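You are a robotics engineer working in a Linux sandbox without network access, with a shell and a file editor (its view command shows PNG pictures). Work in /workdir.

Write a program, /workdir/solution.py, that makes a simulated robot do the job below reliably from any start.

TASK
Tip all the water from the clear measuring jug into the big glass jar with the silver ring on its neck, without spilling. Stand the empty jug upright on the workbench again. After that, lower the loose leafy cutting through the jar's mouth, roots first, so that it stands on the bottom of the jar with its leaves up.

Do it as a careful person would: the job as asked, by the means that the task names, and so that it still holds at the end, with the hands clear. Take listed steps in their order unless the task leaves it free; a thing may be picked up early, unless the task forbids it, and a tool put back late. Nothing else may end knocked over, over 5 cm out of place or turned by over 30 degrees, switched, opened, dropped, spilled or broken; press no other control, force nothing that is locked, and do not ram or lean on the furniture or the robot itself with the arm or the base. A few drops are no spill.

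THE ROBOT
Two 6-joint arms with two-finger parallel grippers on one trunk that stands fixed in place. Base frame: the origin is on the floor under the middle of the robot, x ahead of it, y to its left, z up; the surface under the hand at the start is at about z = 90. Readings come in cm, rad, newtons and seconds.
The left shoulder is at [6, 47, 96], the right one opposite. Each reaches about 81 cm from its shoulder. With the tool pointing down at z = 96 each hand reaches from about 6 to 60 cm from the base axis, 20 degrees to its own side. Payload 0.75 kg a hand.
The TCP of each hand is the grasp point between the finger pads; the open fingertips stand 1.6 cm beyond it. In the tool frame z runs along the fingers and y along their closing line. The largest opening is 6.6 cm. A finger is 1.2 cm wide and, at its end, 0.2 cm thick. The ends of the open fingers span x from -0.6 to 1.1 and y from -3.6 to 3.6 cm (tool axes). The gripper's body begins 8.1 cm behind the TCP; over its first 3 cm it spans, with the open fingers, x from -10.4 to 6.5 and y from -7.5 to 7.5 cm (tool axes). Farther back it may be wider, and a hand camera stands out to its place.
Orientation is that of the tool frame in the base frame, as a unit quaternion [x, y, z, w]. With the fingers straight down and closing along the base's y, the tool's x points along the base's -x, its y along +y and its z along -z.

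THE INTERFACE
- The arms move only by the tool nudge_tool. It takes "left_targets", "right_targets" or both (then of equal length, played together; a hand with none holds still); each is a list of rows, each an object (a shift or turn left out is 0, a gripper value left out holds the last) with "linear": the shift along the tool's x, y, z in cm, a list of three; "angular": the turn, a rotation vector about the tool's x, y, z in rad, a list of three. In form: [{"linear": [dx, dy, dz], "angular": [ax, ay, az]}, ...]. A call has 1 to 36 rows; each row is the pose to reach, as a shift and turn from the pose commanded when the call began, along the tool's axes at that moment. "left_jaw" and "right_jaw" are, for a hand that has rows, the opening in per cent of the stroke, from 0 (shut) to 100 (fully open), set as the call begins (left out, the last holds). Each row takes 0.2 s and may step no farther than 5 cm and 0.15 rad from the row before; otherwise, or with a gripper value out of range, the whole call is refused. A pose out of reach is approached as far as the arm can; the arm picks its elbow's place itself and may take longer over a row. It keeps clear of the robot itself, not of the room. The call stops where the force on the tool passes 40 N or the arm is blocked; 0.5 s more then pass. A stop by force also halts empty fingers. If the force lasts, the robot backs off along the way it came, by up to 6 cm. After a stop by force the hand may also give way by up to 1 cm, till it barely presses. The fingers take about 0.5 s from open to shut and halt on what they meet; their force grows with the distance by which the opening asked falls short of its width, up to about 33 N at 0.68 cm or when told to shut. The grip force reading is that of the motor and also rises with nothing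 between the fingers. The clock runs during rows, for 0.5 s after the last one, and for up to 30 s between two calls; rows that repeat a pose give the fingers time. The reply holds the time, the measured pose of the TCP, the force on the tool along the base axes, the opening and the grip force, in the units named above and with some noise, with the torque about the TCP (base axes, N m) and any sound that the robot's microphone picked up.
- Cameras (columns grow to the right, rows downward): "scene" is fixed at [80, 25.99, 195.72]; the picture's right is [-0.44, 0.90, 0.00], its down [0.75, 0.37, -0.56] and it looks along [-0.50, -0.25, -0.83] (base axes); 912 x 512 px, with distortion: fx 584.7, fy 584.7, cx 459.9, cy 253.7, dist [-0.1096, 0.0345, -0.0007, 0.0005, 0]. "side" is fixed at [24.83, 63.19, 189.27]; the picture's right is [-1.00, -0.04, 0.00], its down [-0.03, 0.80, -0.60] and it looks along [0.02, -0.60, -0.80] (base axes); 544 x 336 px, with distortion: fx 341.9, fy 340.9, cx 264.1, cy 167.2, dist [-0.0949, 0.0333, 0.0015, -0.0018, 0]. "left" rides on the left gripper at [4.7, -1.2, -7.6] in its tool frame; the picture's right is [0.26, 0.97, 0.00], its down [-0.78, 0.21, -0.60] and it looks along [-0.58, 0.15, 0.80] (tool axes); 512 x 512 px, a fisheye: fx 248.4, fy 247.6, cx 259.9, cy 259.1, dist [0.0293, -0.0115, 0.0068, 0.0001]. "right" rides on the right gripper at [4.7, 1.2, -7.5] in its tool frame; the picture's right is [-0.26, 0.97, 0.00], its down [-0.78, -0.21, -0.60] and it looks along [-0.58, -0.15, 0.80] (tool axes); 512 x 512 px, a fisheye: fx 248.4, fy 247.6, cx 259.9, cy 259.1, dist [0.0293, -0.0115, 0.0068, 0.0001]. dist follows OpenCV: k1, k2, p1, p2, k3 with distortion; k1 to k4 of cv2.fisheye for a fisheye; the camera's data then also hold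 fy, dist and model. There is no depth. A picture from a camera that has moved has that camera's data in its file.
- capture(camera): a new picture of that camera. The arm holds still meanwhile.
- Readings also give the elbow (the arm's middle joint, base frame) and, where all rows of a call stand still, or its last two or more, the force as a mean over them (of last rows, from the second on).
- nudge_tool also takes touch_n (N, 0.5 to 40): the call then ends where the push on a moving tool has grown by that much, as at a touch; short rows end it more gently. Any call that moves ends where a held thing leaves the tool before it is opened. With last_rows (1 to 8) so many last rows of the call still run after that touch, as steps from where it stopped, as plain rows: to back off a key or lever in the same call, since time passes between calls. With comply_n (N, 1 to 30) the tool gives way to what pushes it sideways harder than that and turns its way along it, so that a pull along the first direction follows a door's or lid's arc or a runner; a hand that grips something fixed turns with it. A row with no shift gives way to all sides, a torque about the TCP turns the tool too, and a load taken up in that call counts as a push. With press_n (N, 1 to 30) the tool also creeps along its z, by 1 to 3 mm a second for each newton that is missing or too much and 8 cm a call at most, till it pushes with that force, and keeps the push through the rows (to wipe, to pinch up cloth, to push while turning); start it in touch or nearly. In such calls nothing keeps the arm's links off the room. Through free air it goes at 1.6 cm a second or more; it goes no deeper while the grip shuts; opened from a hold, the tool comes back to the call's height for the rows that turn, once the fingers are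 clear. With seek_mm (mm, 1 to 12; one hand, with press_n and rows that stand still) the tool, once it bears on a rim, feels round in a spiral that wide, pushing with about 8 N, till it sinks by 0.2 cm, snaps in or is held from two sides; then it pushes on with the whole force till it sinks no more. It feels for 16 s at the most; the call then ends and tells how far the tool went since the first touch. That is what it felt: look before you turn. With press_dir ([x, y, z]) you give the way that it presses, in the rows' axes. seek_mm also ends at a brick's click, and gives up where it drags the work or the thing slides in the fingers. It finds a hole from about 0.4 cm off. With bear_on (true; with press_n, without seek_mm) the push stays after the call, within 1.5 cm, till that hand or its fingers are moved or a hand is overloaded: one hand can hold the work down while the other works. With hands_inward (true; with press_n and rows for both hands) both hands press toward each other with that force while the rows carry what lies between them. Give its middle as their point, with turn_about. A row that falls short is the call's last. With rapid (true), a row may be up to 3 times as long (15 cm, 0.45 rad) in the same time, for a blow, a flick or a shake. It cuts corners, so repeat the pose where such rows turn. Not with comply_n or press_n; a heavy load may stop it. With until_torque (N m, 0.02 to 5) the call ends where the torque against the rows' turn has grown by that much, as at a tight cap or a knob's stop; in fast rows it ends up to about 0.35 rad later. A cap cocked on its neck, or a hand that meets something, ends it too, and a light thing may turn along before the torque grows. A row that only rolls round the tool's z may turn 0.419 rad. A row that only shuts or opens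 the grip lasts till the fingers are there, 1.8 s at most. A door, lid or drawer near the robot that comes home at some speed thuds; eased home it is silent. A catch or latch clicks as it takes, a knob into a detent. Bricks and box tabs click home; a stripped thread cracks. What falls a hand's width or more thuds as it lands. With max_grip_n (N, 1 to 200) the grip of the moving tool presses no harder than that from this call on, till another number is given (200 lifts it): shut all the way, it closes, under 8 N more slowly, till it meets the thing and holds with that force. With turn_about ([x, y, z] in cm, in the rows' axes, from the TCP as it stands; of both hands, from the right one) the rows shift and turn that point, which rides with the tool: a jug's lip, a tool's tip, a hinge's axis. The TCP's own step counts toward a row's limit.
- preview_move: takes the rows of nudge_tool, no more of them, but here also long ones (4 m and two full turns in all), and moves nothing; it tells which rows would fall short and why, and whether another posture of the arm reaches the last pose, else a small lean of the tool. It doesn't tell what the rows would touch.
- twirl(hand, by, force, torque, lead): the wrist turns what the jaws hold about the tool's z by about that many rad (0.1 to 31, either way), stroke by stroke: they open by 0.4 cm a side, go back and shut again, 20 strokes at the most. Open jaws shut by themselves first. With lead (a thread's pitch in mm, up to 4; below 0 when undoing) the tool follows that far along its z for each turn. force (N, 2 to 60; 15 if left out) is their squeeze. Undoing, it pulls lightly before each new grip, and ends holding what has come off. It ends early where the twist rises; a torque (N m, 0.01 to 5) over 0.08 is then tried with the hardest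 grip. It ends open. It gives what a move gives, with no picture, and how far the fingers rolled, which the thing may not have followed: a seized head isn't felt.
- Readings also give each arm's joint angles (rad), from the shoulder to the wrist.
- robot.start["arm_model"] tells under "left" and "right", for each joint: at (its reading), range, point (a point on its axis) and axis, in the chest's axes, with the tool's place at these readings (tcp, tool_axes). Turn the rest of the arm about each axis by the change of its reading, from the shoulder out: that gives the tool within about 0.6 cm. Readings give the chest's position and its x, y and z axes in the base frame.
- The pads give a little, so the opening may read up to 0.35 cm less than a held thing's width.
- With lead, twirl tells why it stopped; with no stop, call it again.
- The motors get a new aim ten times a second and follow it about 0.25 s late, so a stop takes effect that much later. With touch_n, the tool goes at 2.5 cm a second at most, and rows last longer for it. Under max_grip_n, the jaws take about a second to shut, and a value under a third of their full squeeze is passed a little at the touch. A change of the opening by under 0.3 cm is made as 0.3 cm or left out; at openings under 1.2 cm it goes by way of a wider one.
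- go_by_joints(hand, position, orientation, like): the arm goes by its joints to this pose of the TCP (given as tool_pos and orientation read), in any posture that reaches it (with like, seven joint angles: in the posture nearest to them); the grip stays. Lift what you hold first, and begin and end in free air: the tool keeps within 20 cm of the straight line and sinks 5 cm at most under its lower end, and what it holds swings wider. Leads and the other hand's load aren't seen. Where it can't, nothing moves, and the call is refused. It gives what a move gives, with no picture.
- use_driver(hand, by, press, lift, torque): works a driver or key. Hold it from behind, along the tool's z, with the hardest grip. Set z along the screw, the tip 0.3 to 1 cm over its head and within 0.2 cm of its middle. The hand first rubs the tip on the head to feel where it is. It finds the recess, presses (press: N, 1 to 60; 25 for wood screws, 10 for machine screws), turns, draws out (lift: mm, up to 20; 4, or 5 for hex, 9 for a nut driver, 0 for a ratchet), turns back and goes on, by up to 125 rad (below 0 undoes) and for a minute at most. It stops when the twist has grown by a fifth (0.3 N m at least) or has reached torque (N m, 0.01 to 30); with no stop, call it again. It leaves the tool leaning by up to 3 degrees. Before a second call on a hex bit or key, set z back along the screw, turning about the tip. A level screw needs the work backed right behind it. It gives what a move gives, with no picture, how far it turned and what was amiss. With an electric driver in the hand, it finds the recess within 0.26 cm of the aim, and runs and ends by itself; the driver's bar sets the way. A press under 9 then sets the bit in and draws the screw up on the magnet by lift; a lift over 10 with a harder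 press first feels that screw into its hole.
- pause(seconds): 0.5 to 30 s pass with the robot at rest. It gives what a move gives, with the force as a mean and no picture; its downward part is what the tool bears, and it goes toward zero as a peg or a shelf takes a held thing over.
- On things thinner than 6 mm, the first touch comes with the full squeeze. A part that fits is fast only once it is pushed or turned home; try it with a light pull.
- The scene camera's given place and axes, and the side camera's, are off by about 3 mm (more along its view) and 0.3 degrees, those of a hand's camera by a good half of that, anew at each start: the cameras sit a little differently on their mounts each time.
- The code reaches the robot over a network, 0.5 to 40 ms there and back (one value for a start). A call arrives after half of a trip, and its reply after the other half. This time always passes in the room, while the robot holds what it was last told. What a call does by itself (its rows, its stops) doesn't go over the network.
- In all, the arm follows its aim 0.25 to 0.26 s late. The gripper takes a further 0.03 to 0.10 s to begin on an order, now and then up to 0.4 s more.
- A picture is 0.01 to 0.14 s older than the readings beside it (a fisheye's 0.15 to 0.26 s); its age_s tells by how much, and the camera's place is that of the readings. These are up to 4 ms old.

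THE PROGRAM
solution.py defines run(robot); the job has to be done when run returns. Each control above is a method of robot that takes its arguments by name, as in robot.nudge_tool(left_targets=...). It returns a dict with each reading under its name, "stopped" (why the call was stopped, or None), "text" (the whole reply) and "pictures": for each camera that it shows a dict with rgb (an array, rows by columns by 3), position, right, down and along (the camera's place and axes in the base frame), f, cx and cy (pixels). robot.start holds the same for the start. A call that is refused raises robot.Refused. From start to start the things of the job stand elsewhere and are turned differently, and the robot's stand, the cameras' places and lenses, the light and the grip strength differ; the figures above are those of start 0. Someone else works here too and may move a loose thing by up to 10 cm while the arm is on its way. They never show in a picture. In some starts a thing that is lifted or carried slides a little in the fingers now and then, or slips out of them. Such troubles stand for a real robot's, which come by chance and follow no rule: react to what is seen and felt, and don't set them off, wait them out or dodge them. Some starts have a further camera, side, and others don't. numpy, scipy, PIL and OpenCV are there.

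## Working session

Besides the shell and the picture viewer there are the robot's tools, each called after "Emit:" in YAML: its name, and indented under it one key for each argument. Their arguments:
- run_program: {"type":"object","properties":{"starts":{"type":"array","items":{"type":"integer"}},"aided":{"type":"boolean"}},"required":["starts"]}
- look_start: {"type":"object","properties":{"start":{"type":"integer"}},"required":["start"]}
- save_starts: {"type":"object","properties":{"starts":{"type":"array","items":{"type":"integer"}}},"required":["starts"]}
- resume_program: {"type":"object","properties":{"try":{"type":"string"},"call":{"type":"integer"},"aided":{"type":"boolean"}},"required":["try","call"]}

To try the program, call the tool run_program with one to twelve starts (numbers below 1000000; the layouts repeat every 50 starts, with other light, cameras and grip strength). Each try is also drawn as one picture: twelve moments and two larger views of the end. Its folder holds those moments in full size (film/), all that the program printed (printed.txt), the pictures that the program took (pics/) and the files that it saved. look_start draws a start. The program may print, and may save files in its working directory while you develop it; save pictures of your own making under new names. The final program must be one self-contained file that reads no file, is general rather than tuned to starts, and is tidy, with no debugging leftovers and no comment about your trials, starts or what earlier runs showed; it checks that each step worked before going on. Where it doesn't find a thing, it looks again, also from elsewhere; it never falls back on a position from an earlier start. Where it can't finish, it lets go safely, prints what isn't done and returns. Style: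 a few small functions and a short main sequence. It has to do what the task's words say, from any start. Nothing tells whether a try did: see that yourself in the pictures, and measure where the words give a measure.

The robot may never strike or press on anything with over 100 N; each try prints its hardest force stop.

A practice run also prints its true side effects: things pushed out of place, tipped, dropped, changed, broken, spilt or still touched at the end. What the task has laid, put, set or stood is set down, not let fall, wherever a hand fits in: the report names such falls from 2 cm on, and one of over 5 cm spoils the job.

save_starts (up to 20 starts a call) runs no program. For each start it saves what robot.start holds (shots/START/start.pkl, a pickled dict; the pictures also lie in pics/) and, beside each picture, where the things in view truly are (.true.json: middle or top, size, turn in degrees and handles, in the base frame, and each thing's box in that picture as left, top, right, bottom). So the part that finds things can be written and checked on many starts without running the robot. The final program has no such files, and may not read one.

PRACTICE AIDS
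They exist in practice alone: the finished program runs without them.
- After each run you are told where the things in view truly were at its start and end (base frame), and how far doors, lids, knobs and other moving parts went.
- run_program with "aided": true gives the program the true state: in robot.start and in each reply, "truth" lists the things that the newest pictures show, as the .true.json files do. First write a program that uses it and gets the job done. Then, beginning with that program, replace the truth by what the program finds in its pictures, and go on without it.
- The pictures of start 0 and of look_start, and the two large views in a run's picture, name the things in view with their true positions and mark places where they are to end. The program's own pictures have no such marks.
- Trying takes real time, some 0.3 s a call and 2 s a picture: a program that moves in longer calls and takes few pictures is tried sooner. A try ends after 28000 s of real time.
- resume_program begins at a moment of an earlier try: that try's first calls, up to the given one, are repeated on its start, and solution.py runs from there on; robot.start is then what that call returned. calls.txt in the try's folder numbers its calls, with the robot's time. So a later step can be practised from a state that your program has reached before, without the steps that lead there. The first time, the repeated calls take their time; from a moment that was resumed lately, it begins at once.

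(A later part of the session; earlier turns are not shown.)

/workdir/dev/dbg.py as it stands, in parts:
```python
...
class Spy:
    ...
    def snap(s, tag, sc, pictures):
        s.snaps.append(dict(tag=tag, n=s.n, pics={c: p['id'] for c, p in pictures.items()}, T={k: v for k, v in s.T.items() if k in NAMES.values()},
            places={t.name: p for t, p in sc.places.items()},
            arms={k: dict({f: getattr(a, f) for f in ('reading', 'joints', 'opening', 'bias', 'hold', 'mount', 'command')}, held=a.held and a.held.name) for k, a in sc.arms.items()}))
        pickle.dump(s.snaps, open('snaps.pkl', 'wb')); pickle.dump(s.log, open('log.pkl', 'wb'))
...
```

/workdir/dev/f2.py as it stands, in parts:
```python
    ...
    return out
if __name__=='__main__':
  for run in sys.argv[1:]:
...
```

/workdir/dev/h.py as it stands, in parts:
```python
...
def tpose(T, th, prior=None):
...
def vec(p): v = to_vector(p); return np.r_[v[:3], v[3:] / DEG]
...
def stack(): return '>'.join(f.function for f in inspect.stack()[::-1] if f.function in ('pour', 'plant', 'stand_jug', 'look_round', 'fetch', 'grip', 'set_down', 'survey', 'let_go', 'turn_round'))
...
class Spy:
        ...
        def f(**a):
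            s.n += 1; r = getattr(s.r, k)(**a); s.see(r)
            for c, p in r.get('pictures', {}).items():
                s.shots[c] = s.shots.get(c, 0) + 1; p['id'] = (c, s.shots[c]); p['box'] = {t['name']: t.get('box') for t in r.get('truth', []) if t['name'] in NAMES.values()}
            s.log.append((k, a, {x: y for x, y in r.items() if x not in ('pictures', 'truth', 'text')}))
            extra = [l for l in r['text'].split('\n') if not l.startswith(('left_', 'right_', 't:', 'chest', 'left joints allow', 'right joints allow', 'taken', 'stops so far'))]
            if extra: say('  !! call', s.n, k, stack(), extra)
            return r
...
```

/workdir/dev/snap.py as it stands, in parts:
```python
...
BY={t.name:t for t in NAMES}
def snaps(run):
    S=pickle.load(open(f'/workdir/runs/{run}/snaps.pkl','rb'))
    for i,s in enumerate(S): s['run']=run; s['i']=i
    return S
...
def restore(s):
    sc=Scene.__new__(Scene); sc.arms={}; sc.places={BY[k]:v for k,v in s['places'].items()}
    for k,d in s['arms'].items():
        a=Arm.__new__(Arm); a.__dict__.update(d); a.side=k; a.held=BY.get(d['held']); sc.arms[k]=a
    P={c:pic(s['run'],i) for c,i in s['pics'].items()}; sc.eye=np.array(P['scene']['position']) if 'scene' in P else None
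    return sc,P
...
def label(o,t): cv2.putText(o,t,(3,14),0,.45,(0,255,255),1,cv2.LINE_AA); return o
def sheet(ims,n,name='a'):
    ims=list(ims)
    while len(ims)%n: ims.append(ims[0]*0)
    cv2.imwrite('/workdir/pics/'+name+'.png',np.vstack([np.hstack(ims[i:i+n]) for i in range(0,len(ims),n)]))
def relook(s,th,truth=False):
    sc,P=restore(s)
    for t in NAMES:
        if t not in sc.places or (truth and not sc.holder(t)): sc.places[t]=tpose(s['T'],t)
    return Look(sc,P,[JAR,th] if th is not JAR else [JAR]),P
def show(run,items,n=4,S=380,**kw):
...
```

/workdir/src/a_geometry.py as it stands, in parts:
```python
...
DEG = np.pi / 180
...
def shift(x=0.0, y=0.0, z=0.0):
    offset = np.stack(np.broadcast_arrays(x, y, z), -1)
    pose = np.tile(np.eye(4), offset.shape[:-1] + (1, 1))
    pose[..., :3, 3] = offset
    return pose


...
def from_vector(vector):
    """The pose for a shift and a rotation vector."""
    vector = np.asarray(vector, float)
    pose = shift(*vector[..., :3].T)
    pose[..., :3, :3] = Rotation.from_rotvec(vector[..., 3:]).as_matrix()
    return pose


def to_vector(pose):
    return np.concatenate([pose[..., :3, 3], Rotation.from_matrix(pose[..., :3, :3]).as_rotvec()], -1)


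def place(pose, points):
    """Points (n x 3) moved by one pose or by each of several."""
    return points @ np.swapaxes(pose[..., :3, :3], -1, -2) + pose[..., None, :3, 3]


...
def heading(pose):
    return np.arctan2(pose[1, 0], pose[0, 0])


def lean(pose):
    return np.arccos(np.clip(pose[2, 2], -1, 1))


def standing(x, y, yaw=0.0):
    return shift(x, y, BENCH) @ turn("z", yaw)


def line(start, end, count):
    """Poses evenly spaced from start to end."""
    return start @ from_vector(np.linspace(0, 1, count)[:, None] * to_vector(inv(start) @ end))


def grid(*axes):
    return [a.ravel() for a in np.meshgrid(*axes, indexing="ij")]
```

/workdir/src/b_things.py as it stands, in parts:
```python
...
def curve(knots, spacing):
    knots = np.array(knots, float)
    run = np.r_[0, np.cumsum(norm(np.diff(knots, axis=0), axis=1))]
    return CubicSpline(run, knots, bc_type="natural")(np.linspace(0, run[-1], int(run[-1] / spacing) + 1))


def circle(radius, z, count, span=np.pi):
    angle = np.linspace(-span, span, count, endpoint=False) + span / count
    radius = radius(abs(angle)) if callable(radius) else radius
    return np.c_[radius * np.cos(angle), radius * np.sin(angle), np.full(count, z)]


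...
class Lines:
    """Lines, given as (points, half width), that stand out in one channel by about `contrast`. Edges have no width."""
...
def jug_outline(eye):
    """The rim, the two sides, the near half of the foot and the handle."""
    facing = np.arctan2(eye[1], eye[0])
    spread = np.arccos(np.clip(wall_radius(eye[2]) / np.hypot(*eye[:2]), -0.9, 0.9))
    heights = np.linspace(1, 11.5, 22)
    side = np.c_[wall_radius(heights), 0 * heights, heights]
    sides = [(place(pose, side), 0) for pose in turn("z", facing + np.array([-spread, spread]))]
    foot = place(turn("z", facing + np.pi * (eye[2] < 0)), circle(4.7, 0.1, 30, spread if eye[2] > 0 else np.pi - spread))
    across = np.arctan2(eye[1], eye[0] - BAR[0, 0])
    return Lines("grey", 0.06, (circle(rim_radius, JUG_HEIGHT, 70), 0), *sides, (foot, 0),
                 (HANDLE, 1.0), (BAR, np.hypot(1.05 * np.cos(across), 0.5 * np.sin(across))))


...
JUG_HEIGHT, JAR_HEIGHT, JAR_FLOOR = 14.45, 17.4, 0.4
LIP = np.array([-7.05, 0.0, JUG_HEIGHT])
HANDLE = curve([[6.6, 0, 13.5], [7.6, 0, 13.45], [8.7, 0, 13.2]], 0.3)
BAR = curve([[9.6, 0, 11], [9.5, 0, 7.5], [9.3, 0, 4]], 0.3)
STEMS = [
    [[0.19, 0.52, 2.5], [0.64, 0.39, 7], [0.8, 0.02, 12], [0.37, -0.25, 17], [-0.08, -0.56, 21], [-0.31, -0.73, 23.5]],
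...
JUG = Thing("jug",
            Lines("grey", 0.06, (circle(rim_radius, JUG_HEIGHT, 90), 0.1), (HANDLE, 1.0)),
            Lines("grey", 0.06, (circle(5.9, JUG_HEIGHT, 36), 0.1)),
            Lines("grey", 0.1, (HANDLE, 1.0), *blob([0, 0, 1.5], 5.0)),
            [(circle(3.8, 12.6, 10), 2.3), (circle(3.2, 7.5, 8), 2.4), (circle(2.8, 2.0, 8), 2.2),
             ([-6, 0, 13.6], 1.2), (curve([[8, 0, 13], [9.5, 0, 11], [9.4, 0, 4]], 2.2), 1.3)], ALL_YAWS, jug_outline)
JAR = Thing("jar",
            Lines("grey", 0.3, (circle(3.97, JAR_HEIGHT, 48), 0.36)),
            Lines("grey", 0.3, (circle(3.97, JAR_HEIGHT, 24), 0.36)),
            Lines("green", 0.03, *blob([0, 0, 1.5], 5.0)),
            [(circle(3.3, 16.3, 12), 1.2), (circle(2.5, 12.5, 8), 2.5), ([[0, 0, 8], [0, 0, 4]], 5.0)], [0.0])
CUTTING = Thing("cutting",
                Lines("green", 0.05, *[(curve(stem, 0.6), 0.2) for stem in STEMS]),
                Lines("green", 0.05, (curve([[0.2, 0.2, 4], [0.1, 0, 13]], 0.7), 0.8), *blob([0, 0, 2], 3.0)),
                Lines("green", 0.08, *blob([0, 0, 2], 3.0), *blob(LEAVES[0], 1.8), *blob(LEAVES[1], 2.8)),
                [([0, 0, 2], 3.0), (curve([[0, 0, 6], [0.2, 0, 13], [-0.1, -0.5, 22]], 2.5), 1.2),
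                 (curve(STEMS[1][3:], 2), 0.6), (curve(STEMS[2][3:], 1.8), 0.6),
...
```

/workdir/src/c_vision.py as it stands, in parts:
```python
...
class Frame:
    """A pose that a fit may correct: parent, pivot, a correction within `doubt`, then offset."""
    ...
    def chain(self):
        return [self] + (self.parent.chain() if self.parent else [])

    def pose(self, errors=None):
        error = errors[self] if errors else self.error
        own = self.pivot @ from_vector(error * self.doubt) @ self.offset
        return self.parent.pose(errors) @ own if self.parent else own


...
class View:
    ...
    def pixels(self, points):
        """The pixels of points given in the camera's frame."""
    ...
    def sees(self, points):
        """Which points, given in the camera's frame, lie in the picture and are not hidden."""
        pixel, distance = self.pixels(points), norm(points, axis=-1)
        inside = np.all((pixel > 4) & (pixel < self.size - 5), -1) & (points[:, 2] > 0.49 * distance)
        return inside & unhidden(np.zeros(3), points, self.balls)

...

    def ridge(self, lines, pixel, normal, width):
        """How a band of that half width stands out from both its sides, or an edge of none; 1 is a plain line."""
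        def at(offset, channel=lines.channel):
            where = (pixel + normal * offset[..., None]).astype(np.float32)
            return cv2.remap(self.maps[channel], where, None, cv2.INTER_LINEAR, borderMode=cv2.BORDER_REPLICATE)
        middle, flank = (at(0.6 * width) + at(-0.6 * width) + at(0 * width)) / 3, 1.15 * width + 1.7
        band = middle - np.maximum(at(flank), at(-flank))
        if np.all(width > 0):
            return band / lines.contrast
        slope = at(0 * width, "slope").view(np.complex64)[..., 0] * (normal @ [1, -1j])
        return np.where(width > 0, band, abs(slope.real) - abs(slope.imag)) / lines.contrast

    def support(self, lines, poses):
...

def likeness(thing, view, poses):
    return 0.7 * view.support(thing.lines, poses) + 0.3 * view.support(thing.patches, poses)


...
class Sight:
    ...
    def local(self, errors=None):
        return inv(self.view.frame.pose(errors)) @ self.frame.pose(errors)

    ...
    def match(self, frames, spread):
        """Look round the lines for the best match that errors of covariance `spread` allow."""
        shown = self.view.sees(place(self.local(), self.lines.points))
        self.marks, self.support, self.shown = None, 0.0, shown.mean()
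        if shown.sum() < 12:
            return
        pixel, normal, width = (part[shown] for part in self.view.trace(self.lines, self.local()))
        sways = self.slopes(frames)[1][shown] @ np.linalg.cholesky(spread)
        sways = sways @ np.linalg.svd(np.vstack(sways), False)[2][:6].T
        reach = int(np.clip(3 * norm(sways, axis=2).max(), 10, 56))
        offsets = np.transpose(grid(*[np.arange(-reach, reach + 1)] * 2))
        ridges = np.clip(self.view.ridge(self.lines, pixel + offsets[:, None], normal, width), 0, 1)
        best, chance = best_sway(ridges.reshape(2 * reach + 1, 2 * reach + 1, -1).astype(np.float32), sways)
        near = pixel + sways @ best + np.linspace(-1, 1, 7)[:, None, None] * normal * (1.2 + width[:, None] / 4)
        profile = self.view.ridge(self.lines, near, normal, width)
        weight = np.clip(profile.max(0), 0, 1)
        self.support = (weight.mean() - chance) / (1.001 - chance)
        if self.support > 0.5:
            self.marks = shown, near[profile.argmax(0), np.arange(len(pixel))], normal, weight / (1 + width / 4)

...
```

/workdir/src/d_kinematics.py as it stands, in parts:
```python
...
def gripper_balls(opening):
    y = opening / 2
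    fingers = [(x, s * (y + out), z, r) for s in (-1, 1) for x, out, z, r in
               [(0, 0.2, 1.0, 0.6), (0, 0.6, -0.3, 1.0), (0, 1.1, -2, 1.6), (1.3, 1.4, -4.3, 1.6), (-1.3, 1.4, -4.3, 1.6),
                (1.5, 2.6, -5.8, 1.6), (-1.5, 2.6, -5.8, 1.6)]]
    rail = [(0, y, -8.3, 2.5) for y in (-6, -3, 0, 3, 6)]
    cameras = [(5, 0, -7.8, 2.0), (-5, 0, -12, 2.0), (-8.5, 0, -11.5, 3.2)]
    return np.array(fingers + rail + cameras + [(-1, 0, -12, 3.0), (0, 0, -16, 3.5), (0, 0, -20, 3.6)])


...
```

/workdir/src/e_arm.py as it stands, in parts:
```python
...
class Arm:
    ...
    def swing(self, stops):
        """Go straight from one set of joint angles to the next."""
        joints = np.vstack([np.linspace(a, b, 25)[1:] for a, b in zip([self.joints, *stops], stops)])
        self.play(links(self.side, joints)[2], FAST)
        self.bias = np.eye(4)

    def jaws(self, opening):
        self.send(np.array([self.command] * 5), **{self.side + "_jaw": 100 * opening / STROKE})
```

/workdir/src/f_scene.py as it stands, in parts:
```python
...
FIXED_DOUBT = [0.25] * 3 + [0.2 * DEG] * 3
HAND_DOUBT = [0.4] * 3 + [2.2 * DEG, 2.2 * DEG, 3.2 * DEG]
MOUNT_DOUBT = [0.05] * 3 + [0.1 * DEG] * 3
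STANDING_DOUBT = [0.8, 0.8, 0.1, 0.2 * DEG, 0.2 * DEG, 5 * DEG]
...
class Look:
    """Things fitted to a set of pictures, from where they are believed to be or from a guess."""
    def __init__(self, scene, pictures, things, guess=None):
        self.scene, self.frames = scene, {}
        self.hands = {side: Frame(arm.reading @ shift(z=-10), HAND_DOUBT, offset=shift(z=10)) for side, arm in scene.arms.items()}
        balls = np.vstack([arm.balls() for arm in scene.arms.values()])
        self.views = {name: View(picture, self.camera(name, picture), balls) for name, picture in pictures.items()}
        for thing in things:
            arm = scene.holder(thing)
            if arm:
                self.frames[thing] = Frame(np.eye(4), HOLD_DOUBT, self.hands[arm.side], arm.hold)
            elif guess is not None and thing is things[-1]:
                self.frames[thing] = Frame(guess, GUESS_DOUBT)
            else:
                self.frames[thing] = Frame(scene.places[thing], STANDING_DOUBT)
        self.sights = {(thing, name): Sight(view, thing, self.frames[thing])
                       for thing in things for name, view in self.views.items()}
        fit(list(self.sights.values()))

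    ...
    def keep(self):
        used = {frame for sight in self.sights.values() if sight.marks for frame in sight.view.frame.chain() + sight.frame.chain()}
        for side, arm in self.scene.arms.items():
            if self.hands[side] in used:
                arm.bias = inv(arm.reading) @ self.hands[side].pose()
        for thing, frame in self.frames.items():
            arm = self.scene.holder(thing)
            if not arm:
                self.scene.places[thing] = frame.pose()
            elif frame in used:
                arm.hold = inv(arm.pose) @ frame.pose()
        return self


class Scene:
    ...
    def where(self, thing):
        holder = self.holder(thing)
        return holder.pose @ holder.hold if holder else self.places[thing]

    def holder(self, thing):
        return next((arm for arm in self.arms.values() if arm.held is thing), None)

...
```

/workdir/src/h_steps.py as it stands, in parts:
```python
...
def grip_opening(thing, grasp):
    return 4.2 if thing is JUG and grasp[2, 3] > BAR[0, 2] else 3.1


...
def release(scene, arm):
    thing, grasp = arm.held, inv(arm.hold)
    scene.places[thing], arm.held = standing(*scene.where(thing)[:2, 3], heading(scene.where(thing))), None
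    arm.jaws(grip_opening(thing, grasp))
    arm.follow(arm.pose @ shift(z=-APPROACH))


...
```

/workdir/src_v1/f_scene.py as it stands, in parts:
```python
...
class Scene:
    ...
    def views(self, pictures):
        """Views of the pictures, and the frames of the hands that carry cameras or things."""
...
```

```bash
cd /workdir; cat > dev/v11.py <<'E'
exec(open('/workdir/dev/snap.py').read())
I=[]
for run,items in [('013_start26',[(7,JUG,'r'),(9,JUG,'r')]),('013_start1',[(3,JUG,'l')]),('013_start0',[(3,JUG,'l')]),('013_start9',[(3,JUG,'l'),(10,JUG,'l')])]:
    I+=show(run,items,S=520,gain=1.5,full=True)
sheet(I,3)
E
python dev/v11.py
```

```text
(no output)
```

View /workdir/pics/a.png

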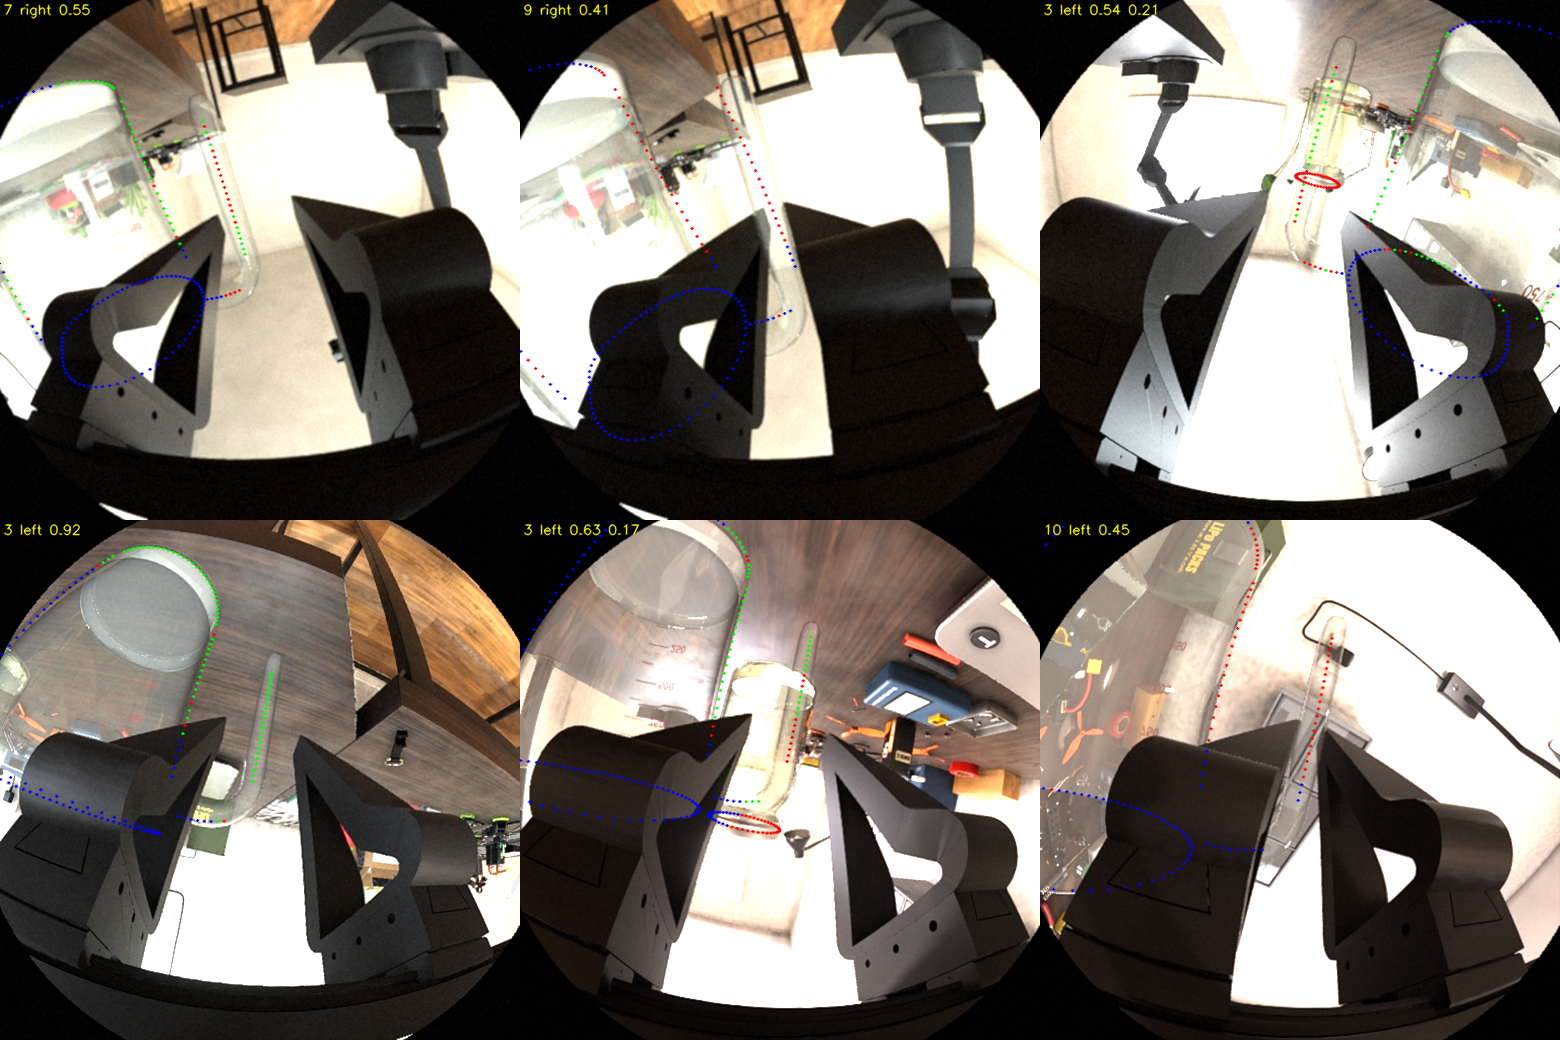

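```bash
cd /workdir; cat > dev/v12.py <<'E'
exec(open('/workdir/dev/snap.py').read())
I=[]; k=36
xs=np.arange(3,12.5,1/k); zs=np.arange(16,-1,-1/k); X,Z=np.meshgrid(xs,zs)
for run,i,c in [('013_start0',1,'left'),('013_start0',3,'left'),('013_start6',1,'left'),('013_start6',3,'left'),('013_start9',1,'left'),('013_start9',3,'left'),('013_start29',7,'right'),('013_start26',7,'right')]:
    s=snaps(run)[i]; L,P=relook(s,JUG,True)
    c=max(('left','right'),key=lambda c:-norm(L.sights[JUG,c].local()[:3,3])); S=L.sights[JUG,c]
    uv=S.view.pixels(place(S.local(),np.stack([X,0*X,Z],-1).reshape(-1,3))).reshape(X.shape+(2,)).astype(np.float32)
    o=cv2.remap(np.ascontiguousarray(P[c]['rgb'][...,::-1]),uv,None,cv2.INTER_CUBIC).astype(float); lo,hi=np.percentile(o,[8,97]); o=np.clip((o-lo)/(hi-lo)*235+10,0,255).astype(np.uint8)
    for x in range(4,13):
        for z in range(0,17): cv2.circle(o,(int((x-3)*k),int((16-z)*k)),2 if x%5 or z%5 else 4,(0,0,255),-1)
    I.append(label(o,f'{run[4:]} {i} {S.support:.2f} eye {inv(S.local())[:3,3].round()}'))
sheet(I,4)
E
python dev/v12.py
```

```text
(no output)
```

View /workdir/pics/a.png

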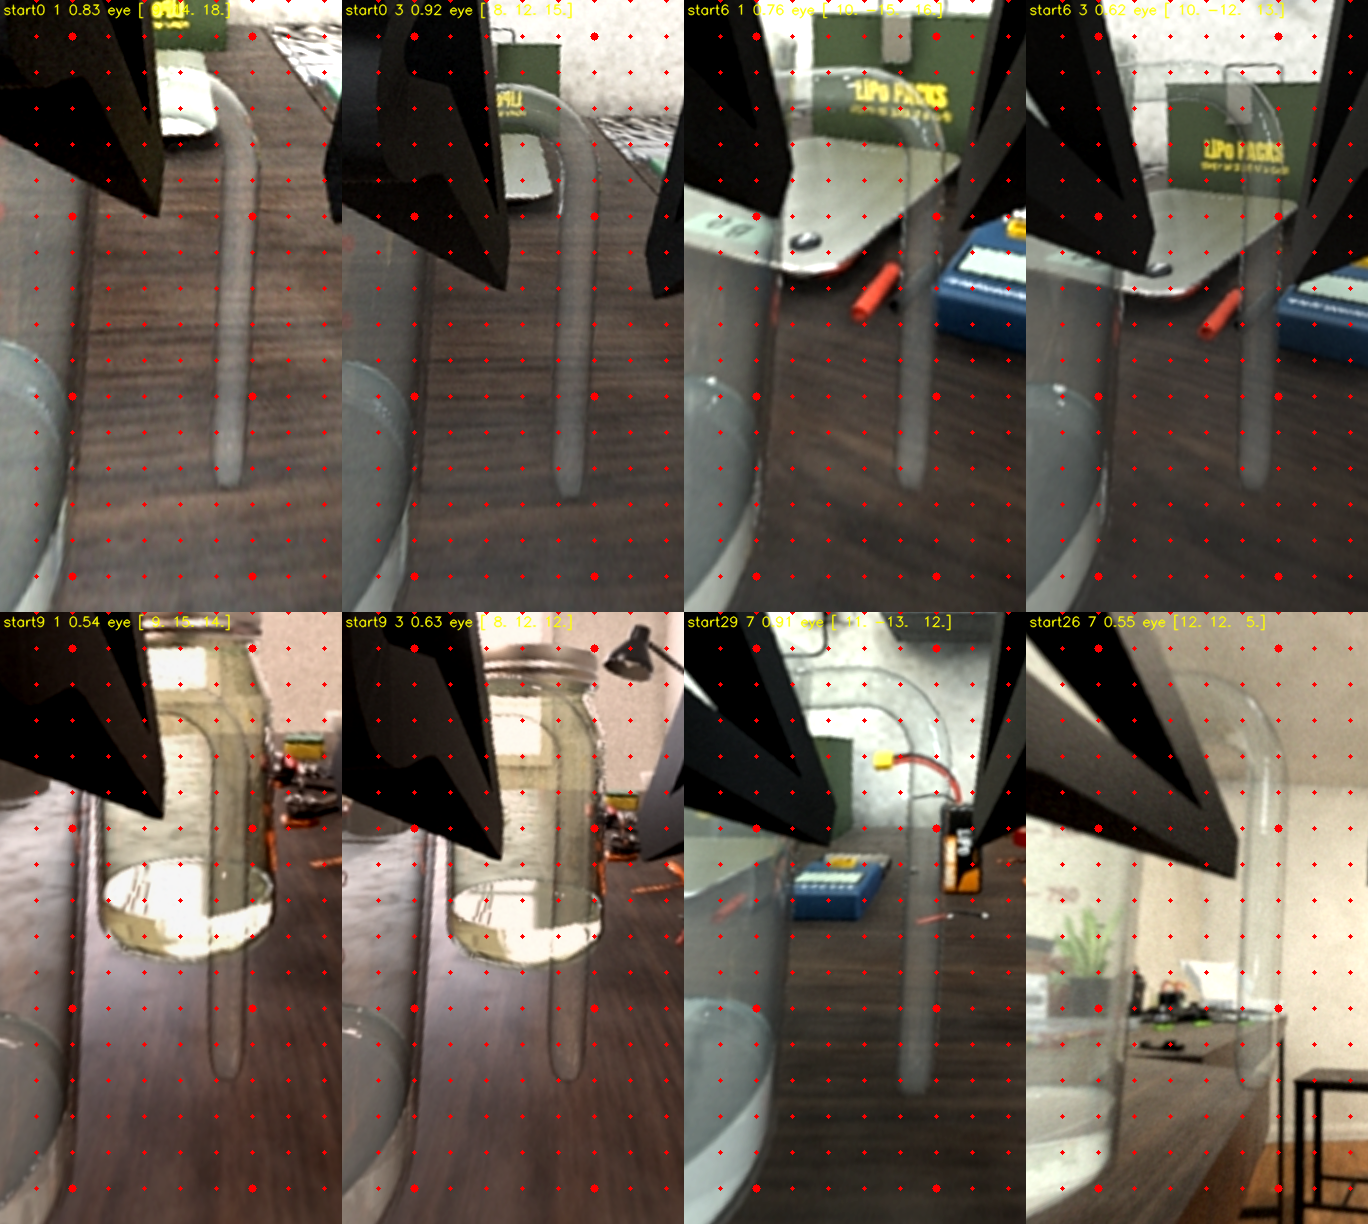

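```bash
cd /workdir; grep -A100 'plant' runs/013_start29/log.txt | head -34 | sed -E 's/ n[0-9]+ t[0-9]+//; s/plant>//; s/cut\///g; s/jar\//J/g;  s/ ev [0-9.]+//; s/ +/ /g; s/ b \[.*//' | grep -v -E 'jug/|survey J[^|]*\| err[^|]*$' | cut -c1-190
cat > dev/v13.py <<'E'
exec(open('/workdir/dev/snap.py').read())
I=[]
for run,i,c in [('013_start0',3,'left'),('013_start9',10,'left'),('013_start26',0,'right')]:
    s=snaps(run)[i]; sc,P=restore(s); V=Look(sc,P,[]).views[c]
    a,b=grid(np.arange(0,66,.7)*DEG,np.arange(0,360,.7)*DEG); R=np.c_[np.sin(a)*np.cos(b),np.sin(a)*np.sin(b),np.cos(a)]*19
    uv=V.pixels(R); ok=V.sees(R); m=np.zeros((512,512),np.uint8)
    for p in uv[ok]: cv2.circle(m,(int(p[0]),int(p[1])),2,1,-1)
    o=np.clip(P[c]['rgb'][...,::-1]*1.5,0,255).astype(np.uint8).copy(); cv2.drawContours(o,cv2.findContours(m,cv2.RETR_LIST,cv2.CHAIN_APPROX_NONE)[0],-1,(0,0,255),1); I.append(o)
sheet(I,3)
E
python dev/v13.py
```

```text
18 fetch>grip Js:0.95*1.0 Jl:0.87*1.0 Jr:0.59*1.0 s:0.84*0.5 l:0.52*1.0 r:0.71*0.8 | err [-0.58 0.5 -0.06 -0.03] jar [ 0.49 -0.75]
19 fetch>grip Js:0.97*1.0 Jl:0.87*1.0 Jr:0.50*0.6 s:0.79*0.5 l:0.51*1.0 r:0.71*0.7 | err [-0.49 0.44 -0.09 -0.8 ] jar [ 0.39 -0.75]
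20 fetch>grip Js:0.97*1.0 Jl:0.88*1.0 Jr:0.47*0.7 s:0.77*0.5 l:0.52*1.0 r:0.56*0.7 | err [-0.52 0.45 -0.11 -0.37] jar [ 0.41 -0.69]
21 fetch Js:0.97*0.9 Jl:0.87*1.0 Jr:0.99*0.4 s:0.79*0.5 l:0.25*0.9 r:0.55*0.5 | tilt 1 true [ -0.88 -15.73 5.48] err [-0.13 0.06 -0.86] was [ 0.12 -0.05 -0.53] rot [ 1. -1. 1.] w 0.15
 plan cutting 0.54 ('right', array([-0.1 , -0.47, 21.24]), 20, -179)
22 fetch Js:0.97*0.9 Jl:1.00*1.0 Jr:1.00*0.4 s:0.76*0.5 l:0.87*0.9 r:0.49*0.6 | tilt 1 true [ -0.46 -15.38 5.72] err [ 0.11 0.18 -0.22] was [-0.72 -0.52 -0.71] rot [-0. 0. 1.] w 0.15
 !! moved 164 pothos cutting [43.9, -18.1, 109.7] 170.0 -> [43.5, -16.5, 103.9] -172.0 tilt 0
 plan cutting 0.3 ('right', array([-0.1 , -0.55, 21. ]), 22, -172)
 plan cutting 0.3 ('right', array([-0.1 , -0.55, 21. ]), 22, -172)
24 fetch>grip Js:0.96*1.0 Jl:0.88*1.0 Jr:0.52*1.0 s:0.94*0.3 l:0.59*1.0 r:0.70*0.9 | err [-0.66 0.55 -0.08 0.29] jar [ 0.62 -0.62]
25 fetch>grip Js:0.97*1.0 Jl:0.87*1.0 Jr:0.44*1.0 s:0.93*0.2 l:0.59*1.0 r:0.72*0.7 | err [-0.54 0.57 -0.11 0.06] jar [ 0.57 -0.65]
26 fetch>grip Js:0.97*1.0 Jl:0.89*1.0 Jr:0.49*1.0 s:0.93*0.2 l:0.61*1.0 r:0.62*0.7 | err [-0.53 0.66 -0.15 0.59] jar [ 0.56 -0.68]
27 fetch Js:0.94*1.0 Jl:0.88*1.0 Jr:0.68*0.5 s:0.00*0.1 l:0.53*0.9 r:0.56*0.6 | tilt 0 true [ -0.12 -14.63 7.2 ] err [ 0.18 0.06 -0.16] was [-0.61 -0.03 -0.76] rot [ 1. 1. -3.] w 0.15
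 plan cutting 0.55 ('right', array([ 0.06, -0.2 , 21.38]), 23, -176)
28 fetch Js:0.95*1.0 Jl:1.00*1.0 Jr:0.57*0.5 s:0.00*0.1 l:0.89*1.0 r:0.59*0.6 | tilt 1 true [ 0.09 -14.75 7.56] err [ 0.12 -0.1 -0.09] was [ 0.22 0.06 -0.13] rot [ 0. 1. -2.] w 0.15
29 fetch Js:0.96*0.3 Jl:0.92*1.0 s:0.00*0.1 l:0.93*0.8 r:0.59*0.6 | tilt 3 true [ 0.07 0.21 20.66] err [-0.21 0. -0.47] was [-0.09 -0.63 -0.22] rot [-0. 0. -3.] w 0.15
30 plant Js:0.97*0.3 Jl:0.92*1.0 s:0.94*0.2 l:0.90*1.0 r:0.60*0.6 | tilt 1 true [ 0.53 0.08 19.13] err [-0.54 0.14 -0.12] was [-0.63 -0.05 -0.39] rot [ 0. 0. -2.] w 0.15
31 plant Js:0.00*0.2 Jl:0.96*1.0 s:0.00*0.1 l:0.90*0.9 r:0.56*0.6 | tilt 2 true [ 0.5 0.36 18.39] err [-0.39 -0.7 -0.37] was [-0.38 -0.69 -0.04] rot [ 1. 1. -3.] w 0.15
32 plant Js:1.00*0.4 Jl:0.98*1.0 l:0.83*1.0 r:0.45*0.5 | tilt 3 true [ 0.86 -0.01 14.46] err [-0.62 -0.01 -0.68] was [-0.61 0.26 -0.46] rot [-2. 0. -4.] w 0.15
 !! moved 234 pothos cutting [44.5, -0.3, 118.2] -168.0 -> [44.4, -1.6, 104.3] -179.0 tilt 0
 plan cutting 0.24 ('left', array([-0.1 , -0.55, 21. ]), 12, -157)
 plan cutting 0.24 ('left', array([-0.1 , -0.55, 21. ]), 12, -157)
34 fetch>grip Js:0.87*1.0 Jl:0.62*0.3 Jr:0.17*0.6 s:0.77*1.0 l:0.05*0.7 r:0.62*0.9 | err [-10.01 -7.02 -0.39 22.86] jar [ 0.16 -0.52]
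 plan cutting 0.68 ('right', array([-0.1 , -0.55, 21. ]), 22, -178)
 plan cutting 0.68 ('right', array([-0.1 , -0.55, 21. ]), 22, -178)
```

View /workdir/pics/a.png

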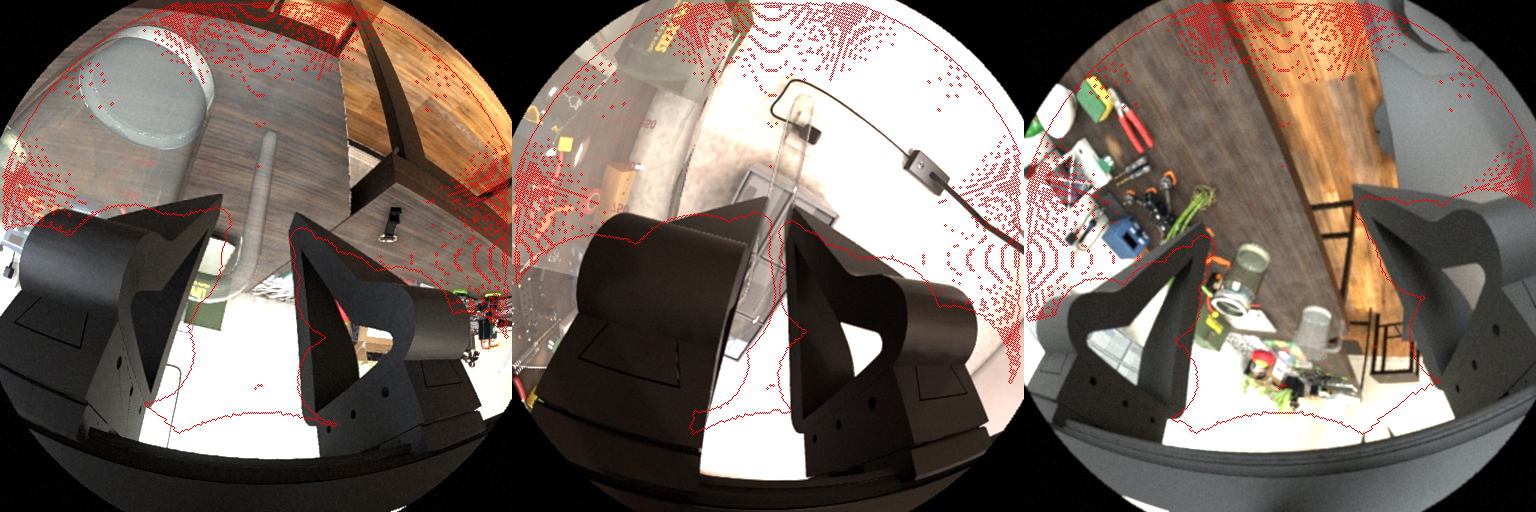

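```bash
cd /workdir; cp -r src src_v2; python - <<'E'
def sub(p,a,b):
    s=open(p).read(); assert s.count(a)==1,(p,a,s.count(a)); open(p,'w').write(s.replace(a,b))
p='src/b_things.py'
sub(p,'''    across = np.arctan2(eye[1], eye[0] - BAR[0, 0])
    return Lines("grey", 0.06, (circle(rim_radius, JUG_HEIGHT, 70), 0), *sides, (foot, 0),
                 (HANDLE, 1.0), (BAR, np.hypot(1.05 * np.cos(across), 0.5 * np.sin(across))))
''','''    across = np.cross(np.gradient(HANDLE, axis=0), HANDLE - eye)
    across /= norm(across, axis=1, keepdims=True)
    across *= norm(across * [0.52, 1.05, 0.52], axis=1, keepdims=True)
    return Lines("grey", 0.06, (circle(rim_radius, JUG_HEIGHT, 70), 0), *sides, (foot, 0),
                 (HANDLE + across, 0), (HANDLE - across, 0))
''')
sub(p,'''HANDLE = curve([[6.6, 0, 13.5], [7.6, 0, 13.45], [8.7, 0, 13.2]], 0.3)
BAR = curve([[9.6, 0, 11], [9.5, 0, 7.5], [9.3, 0, 4]], 0.3)
''','''HANDLE = curve([[6.3, 0, 13.7], [7.3, 0, 13.7], [8.4, 0, 13.4], [9.25, 0, 12.6], [9.62, 0, 11.3], [9.55, 0, 9],
                [9.42, 0, 6], [9.3, 0, 3.5]], 0.45)
HANDLE_TOP = curve([[6.6, 0, 13.6], [7.6, 0, 13.55], [8.7, 0, 13.2]], 0.3)
''')
sub(p,'''90), 0.1), (HANDLE, 1.0)),''','''90), 0.1), (HANDLE_TOP, 1.0)),''')
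sub(p,'''Lines("grey", 0.1, (HANDLE, 1.0), *blob''','''Lines("grey", 0.1, (HANDLE_TOP, 1.0), *blob''')
sub('src/h_steps.py',"grasp[2, 3] > BAR[0, 2]","grasp[2, 3] > 11")
p='src/c_vision.py'
sub(p,"(points[:, 2] > 0.49 * distance)","(points[:, 2] > 0.52 * distance)")
sub(p,'''    def ridge(self, lines, pixel, normal, width):''','''    def ridge(self, lines, pixel, normal, width, flanks=(1, -1)):''')
sub(p,'''        band = middle - np.maximum(at(flank), at(-flank))
        if np.all(width > 0):
            return band / lines.contrast
        slope = at(0 * width, "slope").view(np.complex64)[..., 0] * (normal @ [1, -1j])
        return np.where(width > 0, band, abs(slope.real) - abs(slope.imag)) / lines.contrast
''','''        return (middle - np.maximum(at(flanks[0] * flank), at(flanks[1] * flank))) / lines.contrast
''')
sub(p,'''        middle, flank = (at(0.6 * width)''','''        if not width.any():
            slope = at(width, "slope").view(np.complex64)[..., 0] * (normal @ [1, -1j])
            return (abs(slope.real) - abs(slope.imag)) / lines.contrast
        middle, flank = (at(0.6 * width)''')
sub(p,'''def likeness(''','''def free_flanks(pixel, normal, width):
    """How many flank widths off, to either side of each band, no other band lies."""
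    steps = np.outer([1, -1], [1, 1.6, 2.2, 2.8, 3.4])
    apart = (pixel + (steps[..., None] * (1.15 * width + 1.7))[..., None] * normal)[..., None, :] - pixel
    across = np.sum(apart * normal, -1)
    covered = np.any((abs(across) < width + 1.2) & (np.sum(apart ** 2, -1) - across ** 2 < (1.7 * width) ** 2), -1)
    return np.take_along_axis(steps, covered.argmin(1), 1)


def likeness(''')
sub(p,'''        shown = self.view.sees(place(self.local(), self.lines.points))
''','''        points, ahead = place(self.local(), self.lines.points), place(self.local(), self.lines.ahead)
        shown = self.view.sees(points) & (norm(np.cross(ahead, points), axis=1) > 0.07 * norm(points, axis=1))
''')
sub(p,'''        ridges = np.clip(self.view.ridge(self.lines, pixel + offsets[:, None], normal, width), 0, 1)
''','''        flanks = free_flanks(pixel, normal, width)
        ridges = np.clip(self.view.ridge(self.lines, pixel + offsets[:, None], normal, width, flanks), 0, 1)
''')
sub(p,"profile = self.view.ridge(self.lines, near, normal, width)","profile = self.view.ridge(self.lines, near, normal, width, flanks)")
sub('src/d_kinematics.py',"[(0, 0.2, 1.0, 0.6), (0, 0.6, -0.3, 1.0), (0, 1.1, -2, 1.6), (1.3, 1.4, -4.3, 1.6), (-1.3, 1.4, -4.3, 1.6),","[(0.4, 0.2, 1.0, 0.7), (0.4, 0.7, -0.3, 1.1), (0.3, 1.2, -2, 1.7), (1.4, 1.4, -4.3, 1.7), (-1.3, 1.4, -4.3, 1.6),")
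p='src/f_scene.py'
sub(p,"HAND_DOUBT = [0.4] * 3 + [2.2 * DEG, 2.2 * DEG, 3.2 * DEG]","HAND_DOUBT = [0.4] * 3 + [2.2 * DEG, 2.2 * DEG, 3.5 * DEG]")
sub(p,'''        self.hands = {side: Frame(arm.reading @ shift(z=-10), HAND_DOUBT, offset=shift(z=10)) for side, arm in scene.arms.items()}
''','''        self.hands = {side: Frame(arm.reading @ from_vector(0.7 * to_vector(arm.bias)) @ shift(z=-10), HAND_DOUBT, offset=shift(z=10))
                      for side, arm in scene.arms.items()}
''')
sub(p,'''Frame(scene.places[thing], STANDING_DOUBT)''','''Frame(scene.places[thing], STANDING_DOUBT)''')
sub(p,'''        used = {frame for sight in self.sights.values() if sight.marks for frame in sight.view.frame.chain() + sight.frame.chain()}
''','''        used = {frame for s in self.sights.values() if s.marks for frame in {*s.view.frame.chain()} ^ {*s.frame.chain()}}
''')
sub(p,'''                self.scene.places[thing] = frame.pose()
''','''                self.scene.places[thing] = upright(frame.pose())
''')
sub('src/a_geometry.py','''def line(start''','''def upright(pose):
    return standing(*pose[:2, 3], heading(pose))


def line(start''')
sub('src/e_arm.py','''        self.bias = np.eye(4)

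    def jaws''','''
    def jaws''')
E
cat > dev/ev.py <<'E'
# offline evaluation: replays looks; held things carry estimates on from look to look
exec(open('/workdir/dev/snap.py').read())
from multiprocessing import Pool
def thing_of(s):
    t=s['tag']
    if 'survey' in t: return None
    for a in s['arms'].values():
        if a['held']: return BY[a['held']]
    return CUTTING if t.startswith('plant') else JUG if t.startswith('pour') else None
def one(run):
    out=[]; prev=None
    for s in snaps(run):
        th=thing_of(s)
        if th is None: prev=None; continue
        sc,P=restore(s); arm=sc.holder(th)
        if prev:
            for k,a in sc.arms.items(): a.bias=prev.arms[k].bias
            sc.places=dict(prev.places)
            if arm and prev.holder(th): arm.hold=prev.holder(th).hold
        before=sc.where(th); t=time.time(); L=Look(sc,P,[JAR,th]).keep(); t=time.time()-t; prev=sc
        est=L.frames[th].pose(); jar=L.frames[JAR].pose()[:3,3]; tj=tpose(s['T'],JAR)[:3,3]
        own=arm.side if arm else min(sc.arms,key=lambda k:norm(sc.arms[k].reading[:3,3]-est[:3,3]-[0,0,12]))
        tr=tpose(s['T'],th,(before if th is JUG else est) if arm else None); pt=(LIP if th is JUG and arm else np.zeros(3))[None]
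        rel=place(tr,pt)[0]-tj; err=place(est,pt)[0]-jar-rel
        oth='left' if own=='right' else 'right'
        out.append(dict(run=run,i=s['i'],th=th.name,held=bool(arm),near=norm(rel[:2])<11,err=err,rot=vec(inv(tr)@est)[3:],tilt=lean(tr)/DEG,t=t,sup=[(L.sights[th,c].support,L.sights[th,c].shown) for c in (own,oth,'scene')],jar=[(L.sights[JAR,c].support,L.sights[JAR,c].shown) for c in (own,oth,'scene')]))
    return out
def report(R,worst=6):
    for th in ('jug','cutting'):
        for held,near in ((False,None),(True,False),(True,True)):
            X=[r for r in R if r['th']==th and r['held']==held and near in (None,r['near'])]
            if not X: continue
            e=np.array([r['err'] for r in X]); S=np.array([r['sup'] for r in X])
            print(th,'held' if held else 'standing','near' if near else '',len(X),'xy',np.percentile(norm(e[:,:2],axis=1),[50,90,100]),'z',np.percentile(e[:,2],[0,50,100]),'sup',*[np.percentile(S[S[:,k,1]>.2,k,0],[0,10,50]) for k in range(3)],'t %.1f'%np.mean([r['t'] for r in X]))
    for r in sorted([r for r in R if r['held'] and r['near']],key=lambda r:-norm(r['err'][:2]))[:worst]: print(line_of(r))
def line_of(r): return f"{r['run']} {r['i']} {r['th']} {r['held']} tilt {r['tilt']:.0f} err {r['err']} rot {r['rot'].round()} "+' '.join('%.2f*%.1f'%x for x in r['sup'])+' J '+' '.join('%.2f*%.1f'%x for x in r['jar'])
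if __name__=='__main__':
    runs=sorted(f.split('/')[-2] for a in sys.argv[1:] for f in _g.glob(f'/workdir/runs/{a}*/snaps.pkl'))
    with Pool(2) as p: R=sum(p.map(one,runs,1),[])
    pickle.dump(R,open('/workdir/dev/ev.pkl','wb')); report(R)
E
export OMP_NUM_THREADS=1 OPENBLAS_NUM_THREADS=1; time python dev/ev.py 012 013
```

```text
jug standing  36 xy [0.17 0.36 0.45] z [-0.31  0.01  0.1 ] sup [0.61 0.69 0.82] [0.08 0.22 0.73] [0.64 0.72 0.88] t 1.0
jug held  34 xy [0.42 1.32 1.71] z [-1.5   0.32  1.18] sup [0.06 0.7  0.81] [0.33 0.47 0.68] [0.53 0.58 0.86] t 0.8
jug held near 36 xy [0.3  0.61 1.1 ] z [-0.39 -0.11  0.35] sup [0.54 0.66 0.8 ] [0.54 0.6  0.76] [0.44 0.52 0.78] t 0.9
cutting standing  33 xy [ 0.25 15.24 39.97] z [-0.41 -0.08  0.18] sup [0.02 0.09 1.  ] [0.01 0.2  0.72] [0.02 0.12 0.92] t 0.8
cutting held  15 xy [0.29 0.53 0.95] z [-0.46 -0.09  0.15] sup [0.96 0.97 1.  ] [0.54 0.6  0.85] [0.74 0.78 0.86] t 0.7
cutting held near 37 xy [0.24 0.41 0.52] z [-1.08 -0.25  0.22] sup [0.72 0.89 1.  ] [0.51 0.7  0.97] [0.61 0.77 0.84] t 0.8
012_start3 6 jug True tilt 11 err [ 0.45 -1.01 -0.11] rot [-2. -2. -7.] 0.75*0.3 0.70*0.5 0.88*0.4 J 0.00*0.0 1.00*1.0 1.00*1.0
013_start1 10 jug True tilt 73 err [-0.36  1.   -0.36] rot [ 2. -4.  2.] 0.74*0.3 0.77*0.8 0.44*0.6 J 0.03*0.4 0.71*1.0 0.96*1.0
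013_start1 11 jug True tilt 100 err [0.15 0.63 0.2 ] rot [-2.  0.  2.] 0.65*0.4 0.64*0.9 0.50*0.5 J 0.01*0.3 0.79*1.0 0.93*1.0
013_start9 8 jug True tilt 53 err [-0.43  0.48 -0.33] rot [-3. -3. -1.] 0.94*0.3 0.77*0.6 0.55*0.4 J 0.00*0.0 1.00*1.0 0.93*1.0
013_start9 10 jug True tilt 78 err [ 0.19 -0.54  0.35] rot [ 4. -0.  1.] 0.86*0.3 0.54*0.6 0.83*0.6 J 0.00*0.0 0.95*1.0 0.00*0.0
013_start9 11 jug True tilt 107 err [ 0.14 -0.52  0.33] rot [-1.  2.  3.] 0.80*0.3 0.67*0.7 0.94*0.5 J 0.00*0.0 0.93*1.0 0.93*0.7
real	1m34.692s
user	2m45.393s
sys	0m8.005s
```

```bash
cd /workdir; python - <<'E'
s=open('dev/ev.py').read()
s=s.replace("        if prev:\n","        if prev and (arm or not prev.holder(th)) and th in prev.places and (arm or norm(prev.places[th][:3,3]-sc.places[th][:3,3])<2):\n")
open('dev/ev.py','w').write(s)
E
cat > dev/ev2.py <<'E'
__name__='x'
exec(open('/workdir/dev/ev.py').read())
R=pickle.load(open('/workdir/dev/ev.pkl','rb'))
for r in R:
    if eval(sys.argv[1]): print(line_of(r))
E
python dev/ev2.py "r['th']=='jug' and r['held'] and not r['near'] and (norm(r['err'])>.9 or r['sup'][0][0]<.6)"
```

```text
012_start3 4 jug True tilt 2 err [ 1.71 -0.14 -0.37] rot [ -5.  -1. -11.] 0.73*0.3 0.00*0.0 0.53*0.9 J 0.00*0.2 0.60*1.0 0.89*1.0
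012_start3 5 jug True tilt 1 err [ 1.48 -0.38 -0.61] rot [ -1.  -1. -11.] 0.76*0.3 0.43*0.8 0.55*0.9 J 0.00*0.0 1.00*1.0 0.90*1.0
012_start3 12 jug True tilt 1 err [1.35 0.68 0.63] rot [ -3.   1. -14.] 0.06*0.3 0.60*0.8 0.56*0.9 J 0.00*0.1 1.00*1.0 1.00*1.0
013_start0 4 jug True tilt 4 err [0.66 0.31 0.57] rot [1. 2. 1.] 0.80*0.3 0.68*0.8 0.87*1.0 J 0.00*0.0 0.55*1.0 1.00*1.0
013_start1 4 jug True tilt 3 err [0.43 0.5  0.7 ] rot [-3. -0.  1.] 0.71*0.2 0.73*0.9 0.83*0.9 J 0.30*0.8 0.35*1.0 1.00*1.0
013_start1 12 jug True tilt 2 err [-0.01  1.32 -0.11] rot [ 3. -1.  7.] 0.70*0.4 0.90*1.0 0.62*0.9 J 0.15*0.8 1.00*1.0 1.00*1.0
013_start26 11 jug True tilt 8 err [-0.    0.39  0.92] rot [-0.  1. -1.] 0.81*0.3 0.00*0.0 0.87*1.0 J 0.00*0.0 0.98*1.0 1.00*1.0
013_start26 18 jug True tilt 4 err [0.03 0.63 0.86] rot [-0. -0. -0.] 0.94*0.2 0.00*0.0 0.88*1.0 J 0.00*0.0 1.00*1.0 1.00*1.0
013_start26 19 jug True tilt 2 err [0.3  0.04 0.87] rot [-4. -1. -2.] 0.90*0.2 0.00*0.0 0.90*1.0 J 0.00*0.0 1.00*1.0 1.00*1.0
013_start26 28 jug True tilt 5 err [0.16 0.49 0.8 ] rot [-1. -0. -1.] 0.84*0.2 0.00*0.0 0.92*1.0 J 0.00*0.0 0.99*1.0 1.00*1.0
013_start26 29 jug True tilt 6 err [0.11 0.57 1.04] rot [-1.  0. -1.] 0.60*0.3 0.00*0.0 0.86*1.0 J 0.00*0.0 0.99*1.0 1.00*1.0
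013_start26 39 jug True tilt 2 err [0.25 0.63 1.03] rot [ 1. -0. -2.] 0.70*0.2 0.00*0.0 0.80*1.0 J 0.00*0.0 0.99*1.0 1.00*1.0
013_start6 4 jug True tilt 4 err [0.96 0.88 0.5 ] rot [ 2. -0. -8.] 0.84*0.4 0.33*0.5 0.57*1.0 J 0.00*0.0 0.56*1.0 0.99*0.3
013_start6 5 jug True tilt 5 err [-0.27 -0.32 -1.5 ] rot [-2. -4. -2.] 0.75*0.5 0.47*0.7 0.72*1.0 J 0.00*0.0 1.00*1.0 0.00*0.2
013_start9 4 jug True tilt 2 err [-0.77  0.32  1.18] rot [-1.  0.  0.] 0.83*0.2 0.65*1.0 0.85*1.0 J 0.00*0.0 0.11*0.9 0.92*1.0
```

```bash
cd /workdir; cat > dev/v11.py <<'E'
exec(open('/workdir/dev/snap.py').read())
I=[]
for run,items in [('012_start3',[(4,JUG,'s'),(5,JUG,'r'),(12,JUG,'sl')]),('013_start6',[(4,JUG,'s'),(5,JUG,'sr')]),('013_start1',[(10,JUG,'s')])]:
    I+=show(run,items,S=390,gain=1.5)
sheet(I,4)
E
python dev/v11.py
```

```text
(no output)
```

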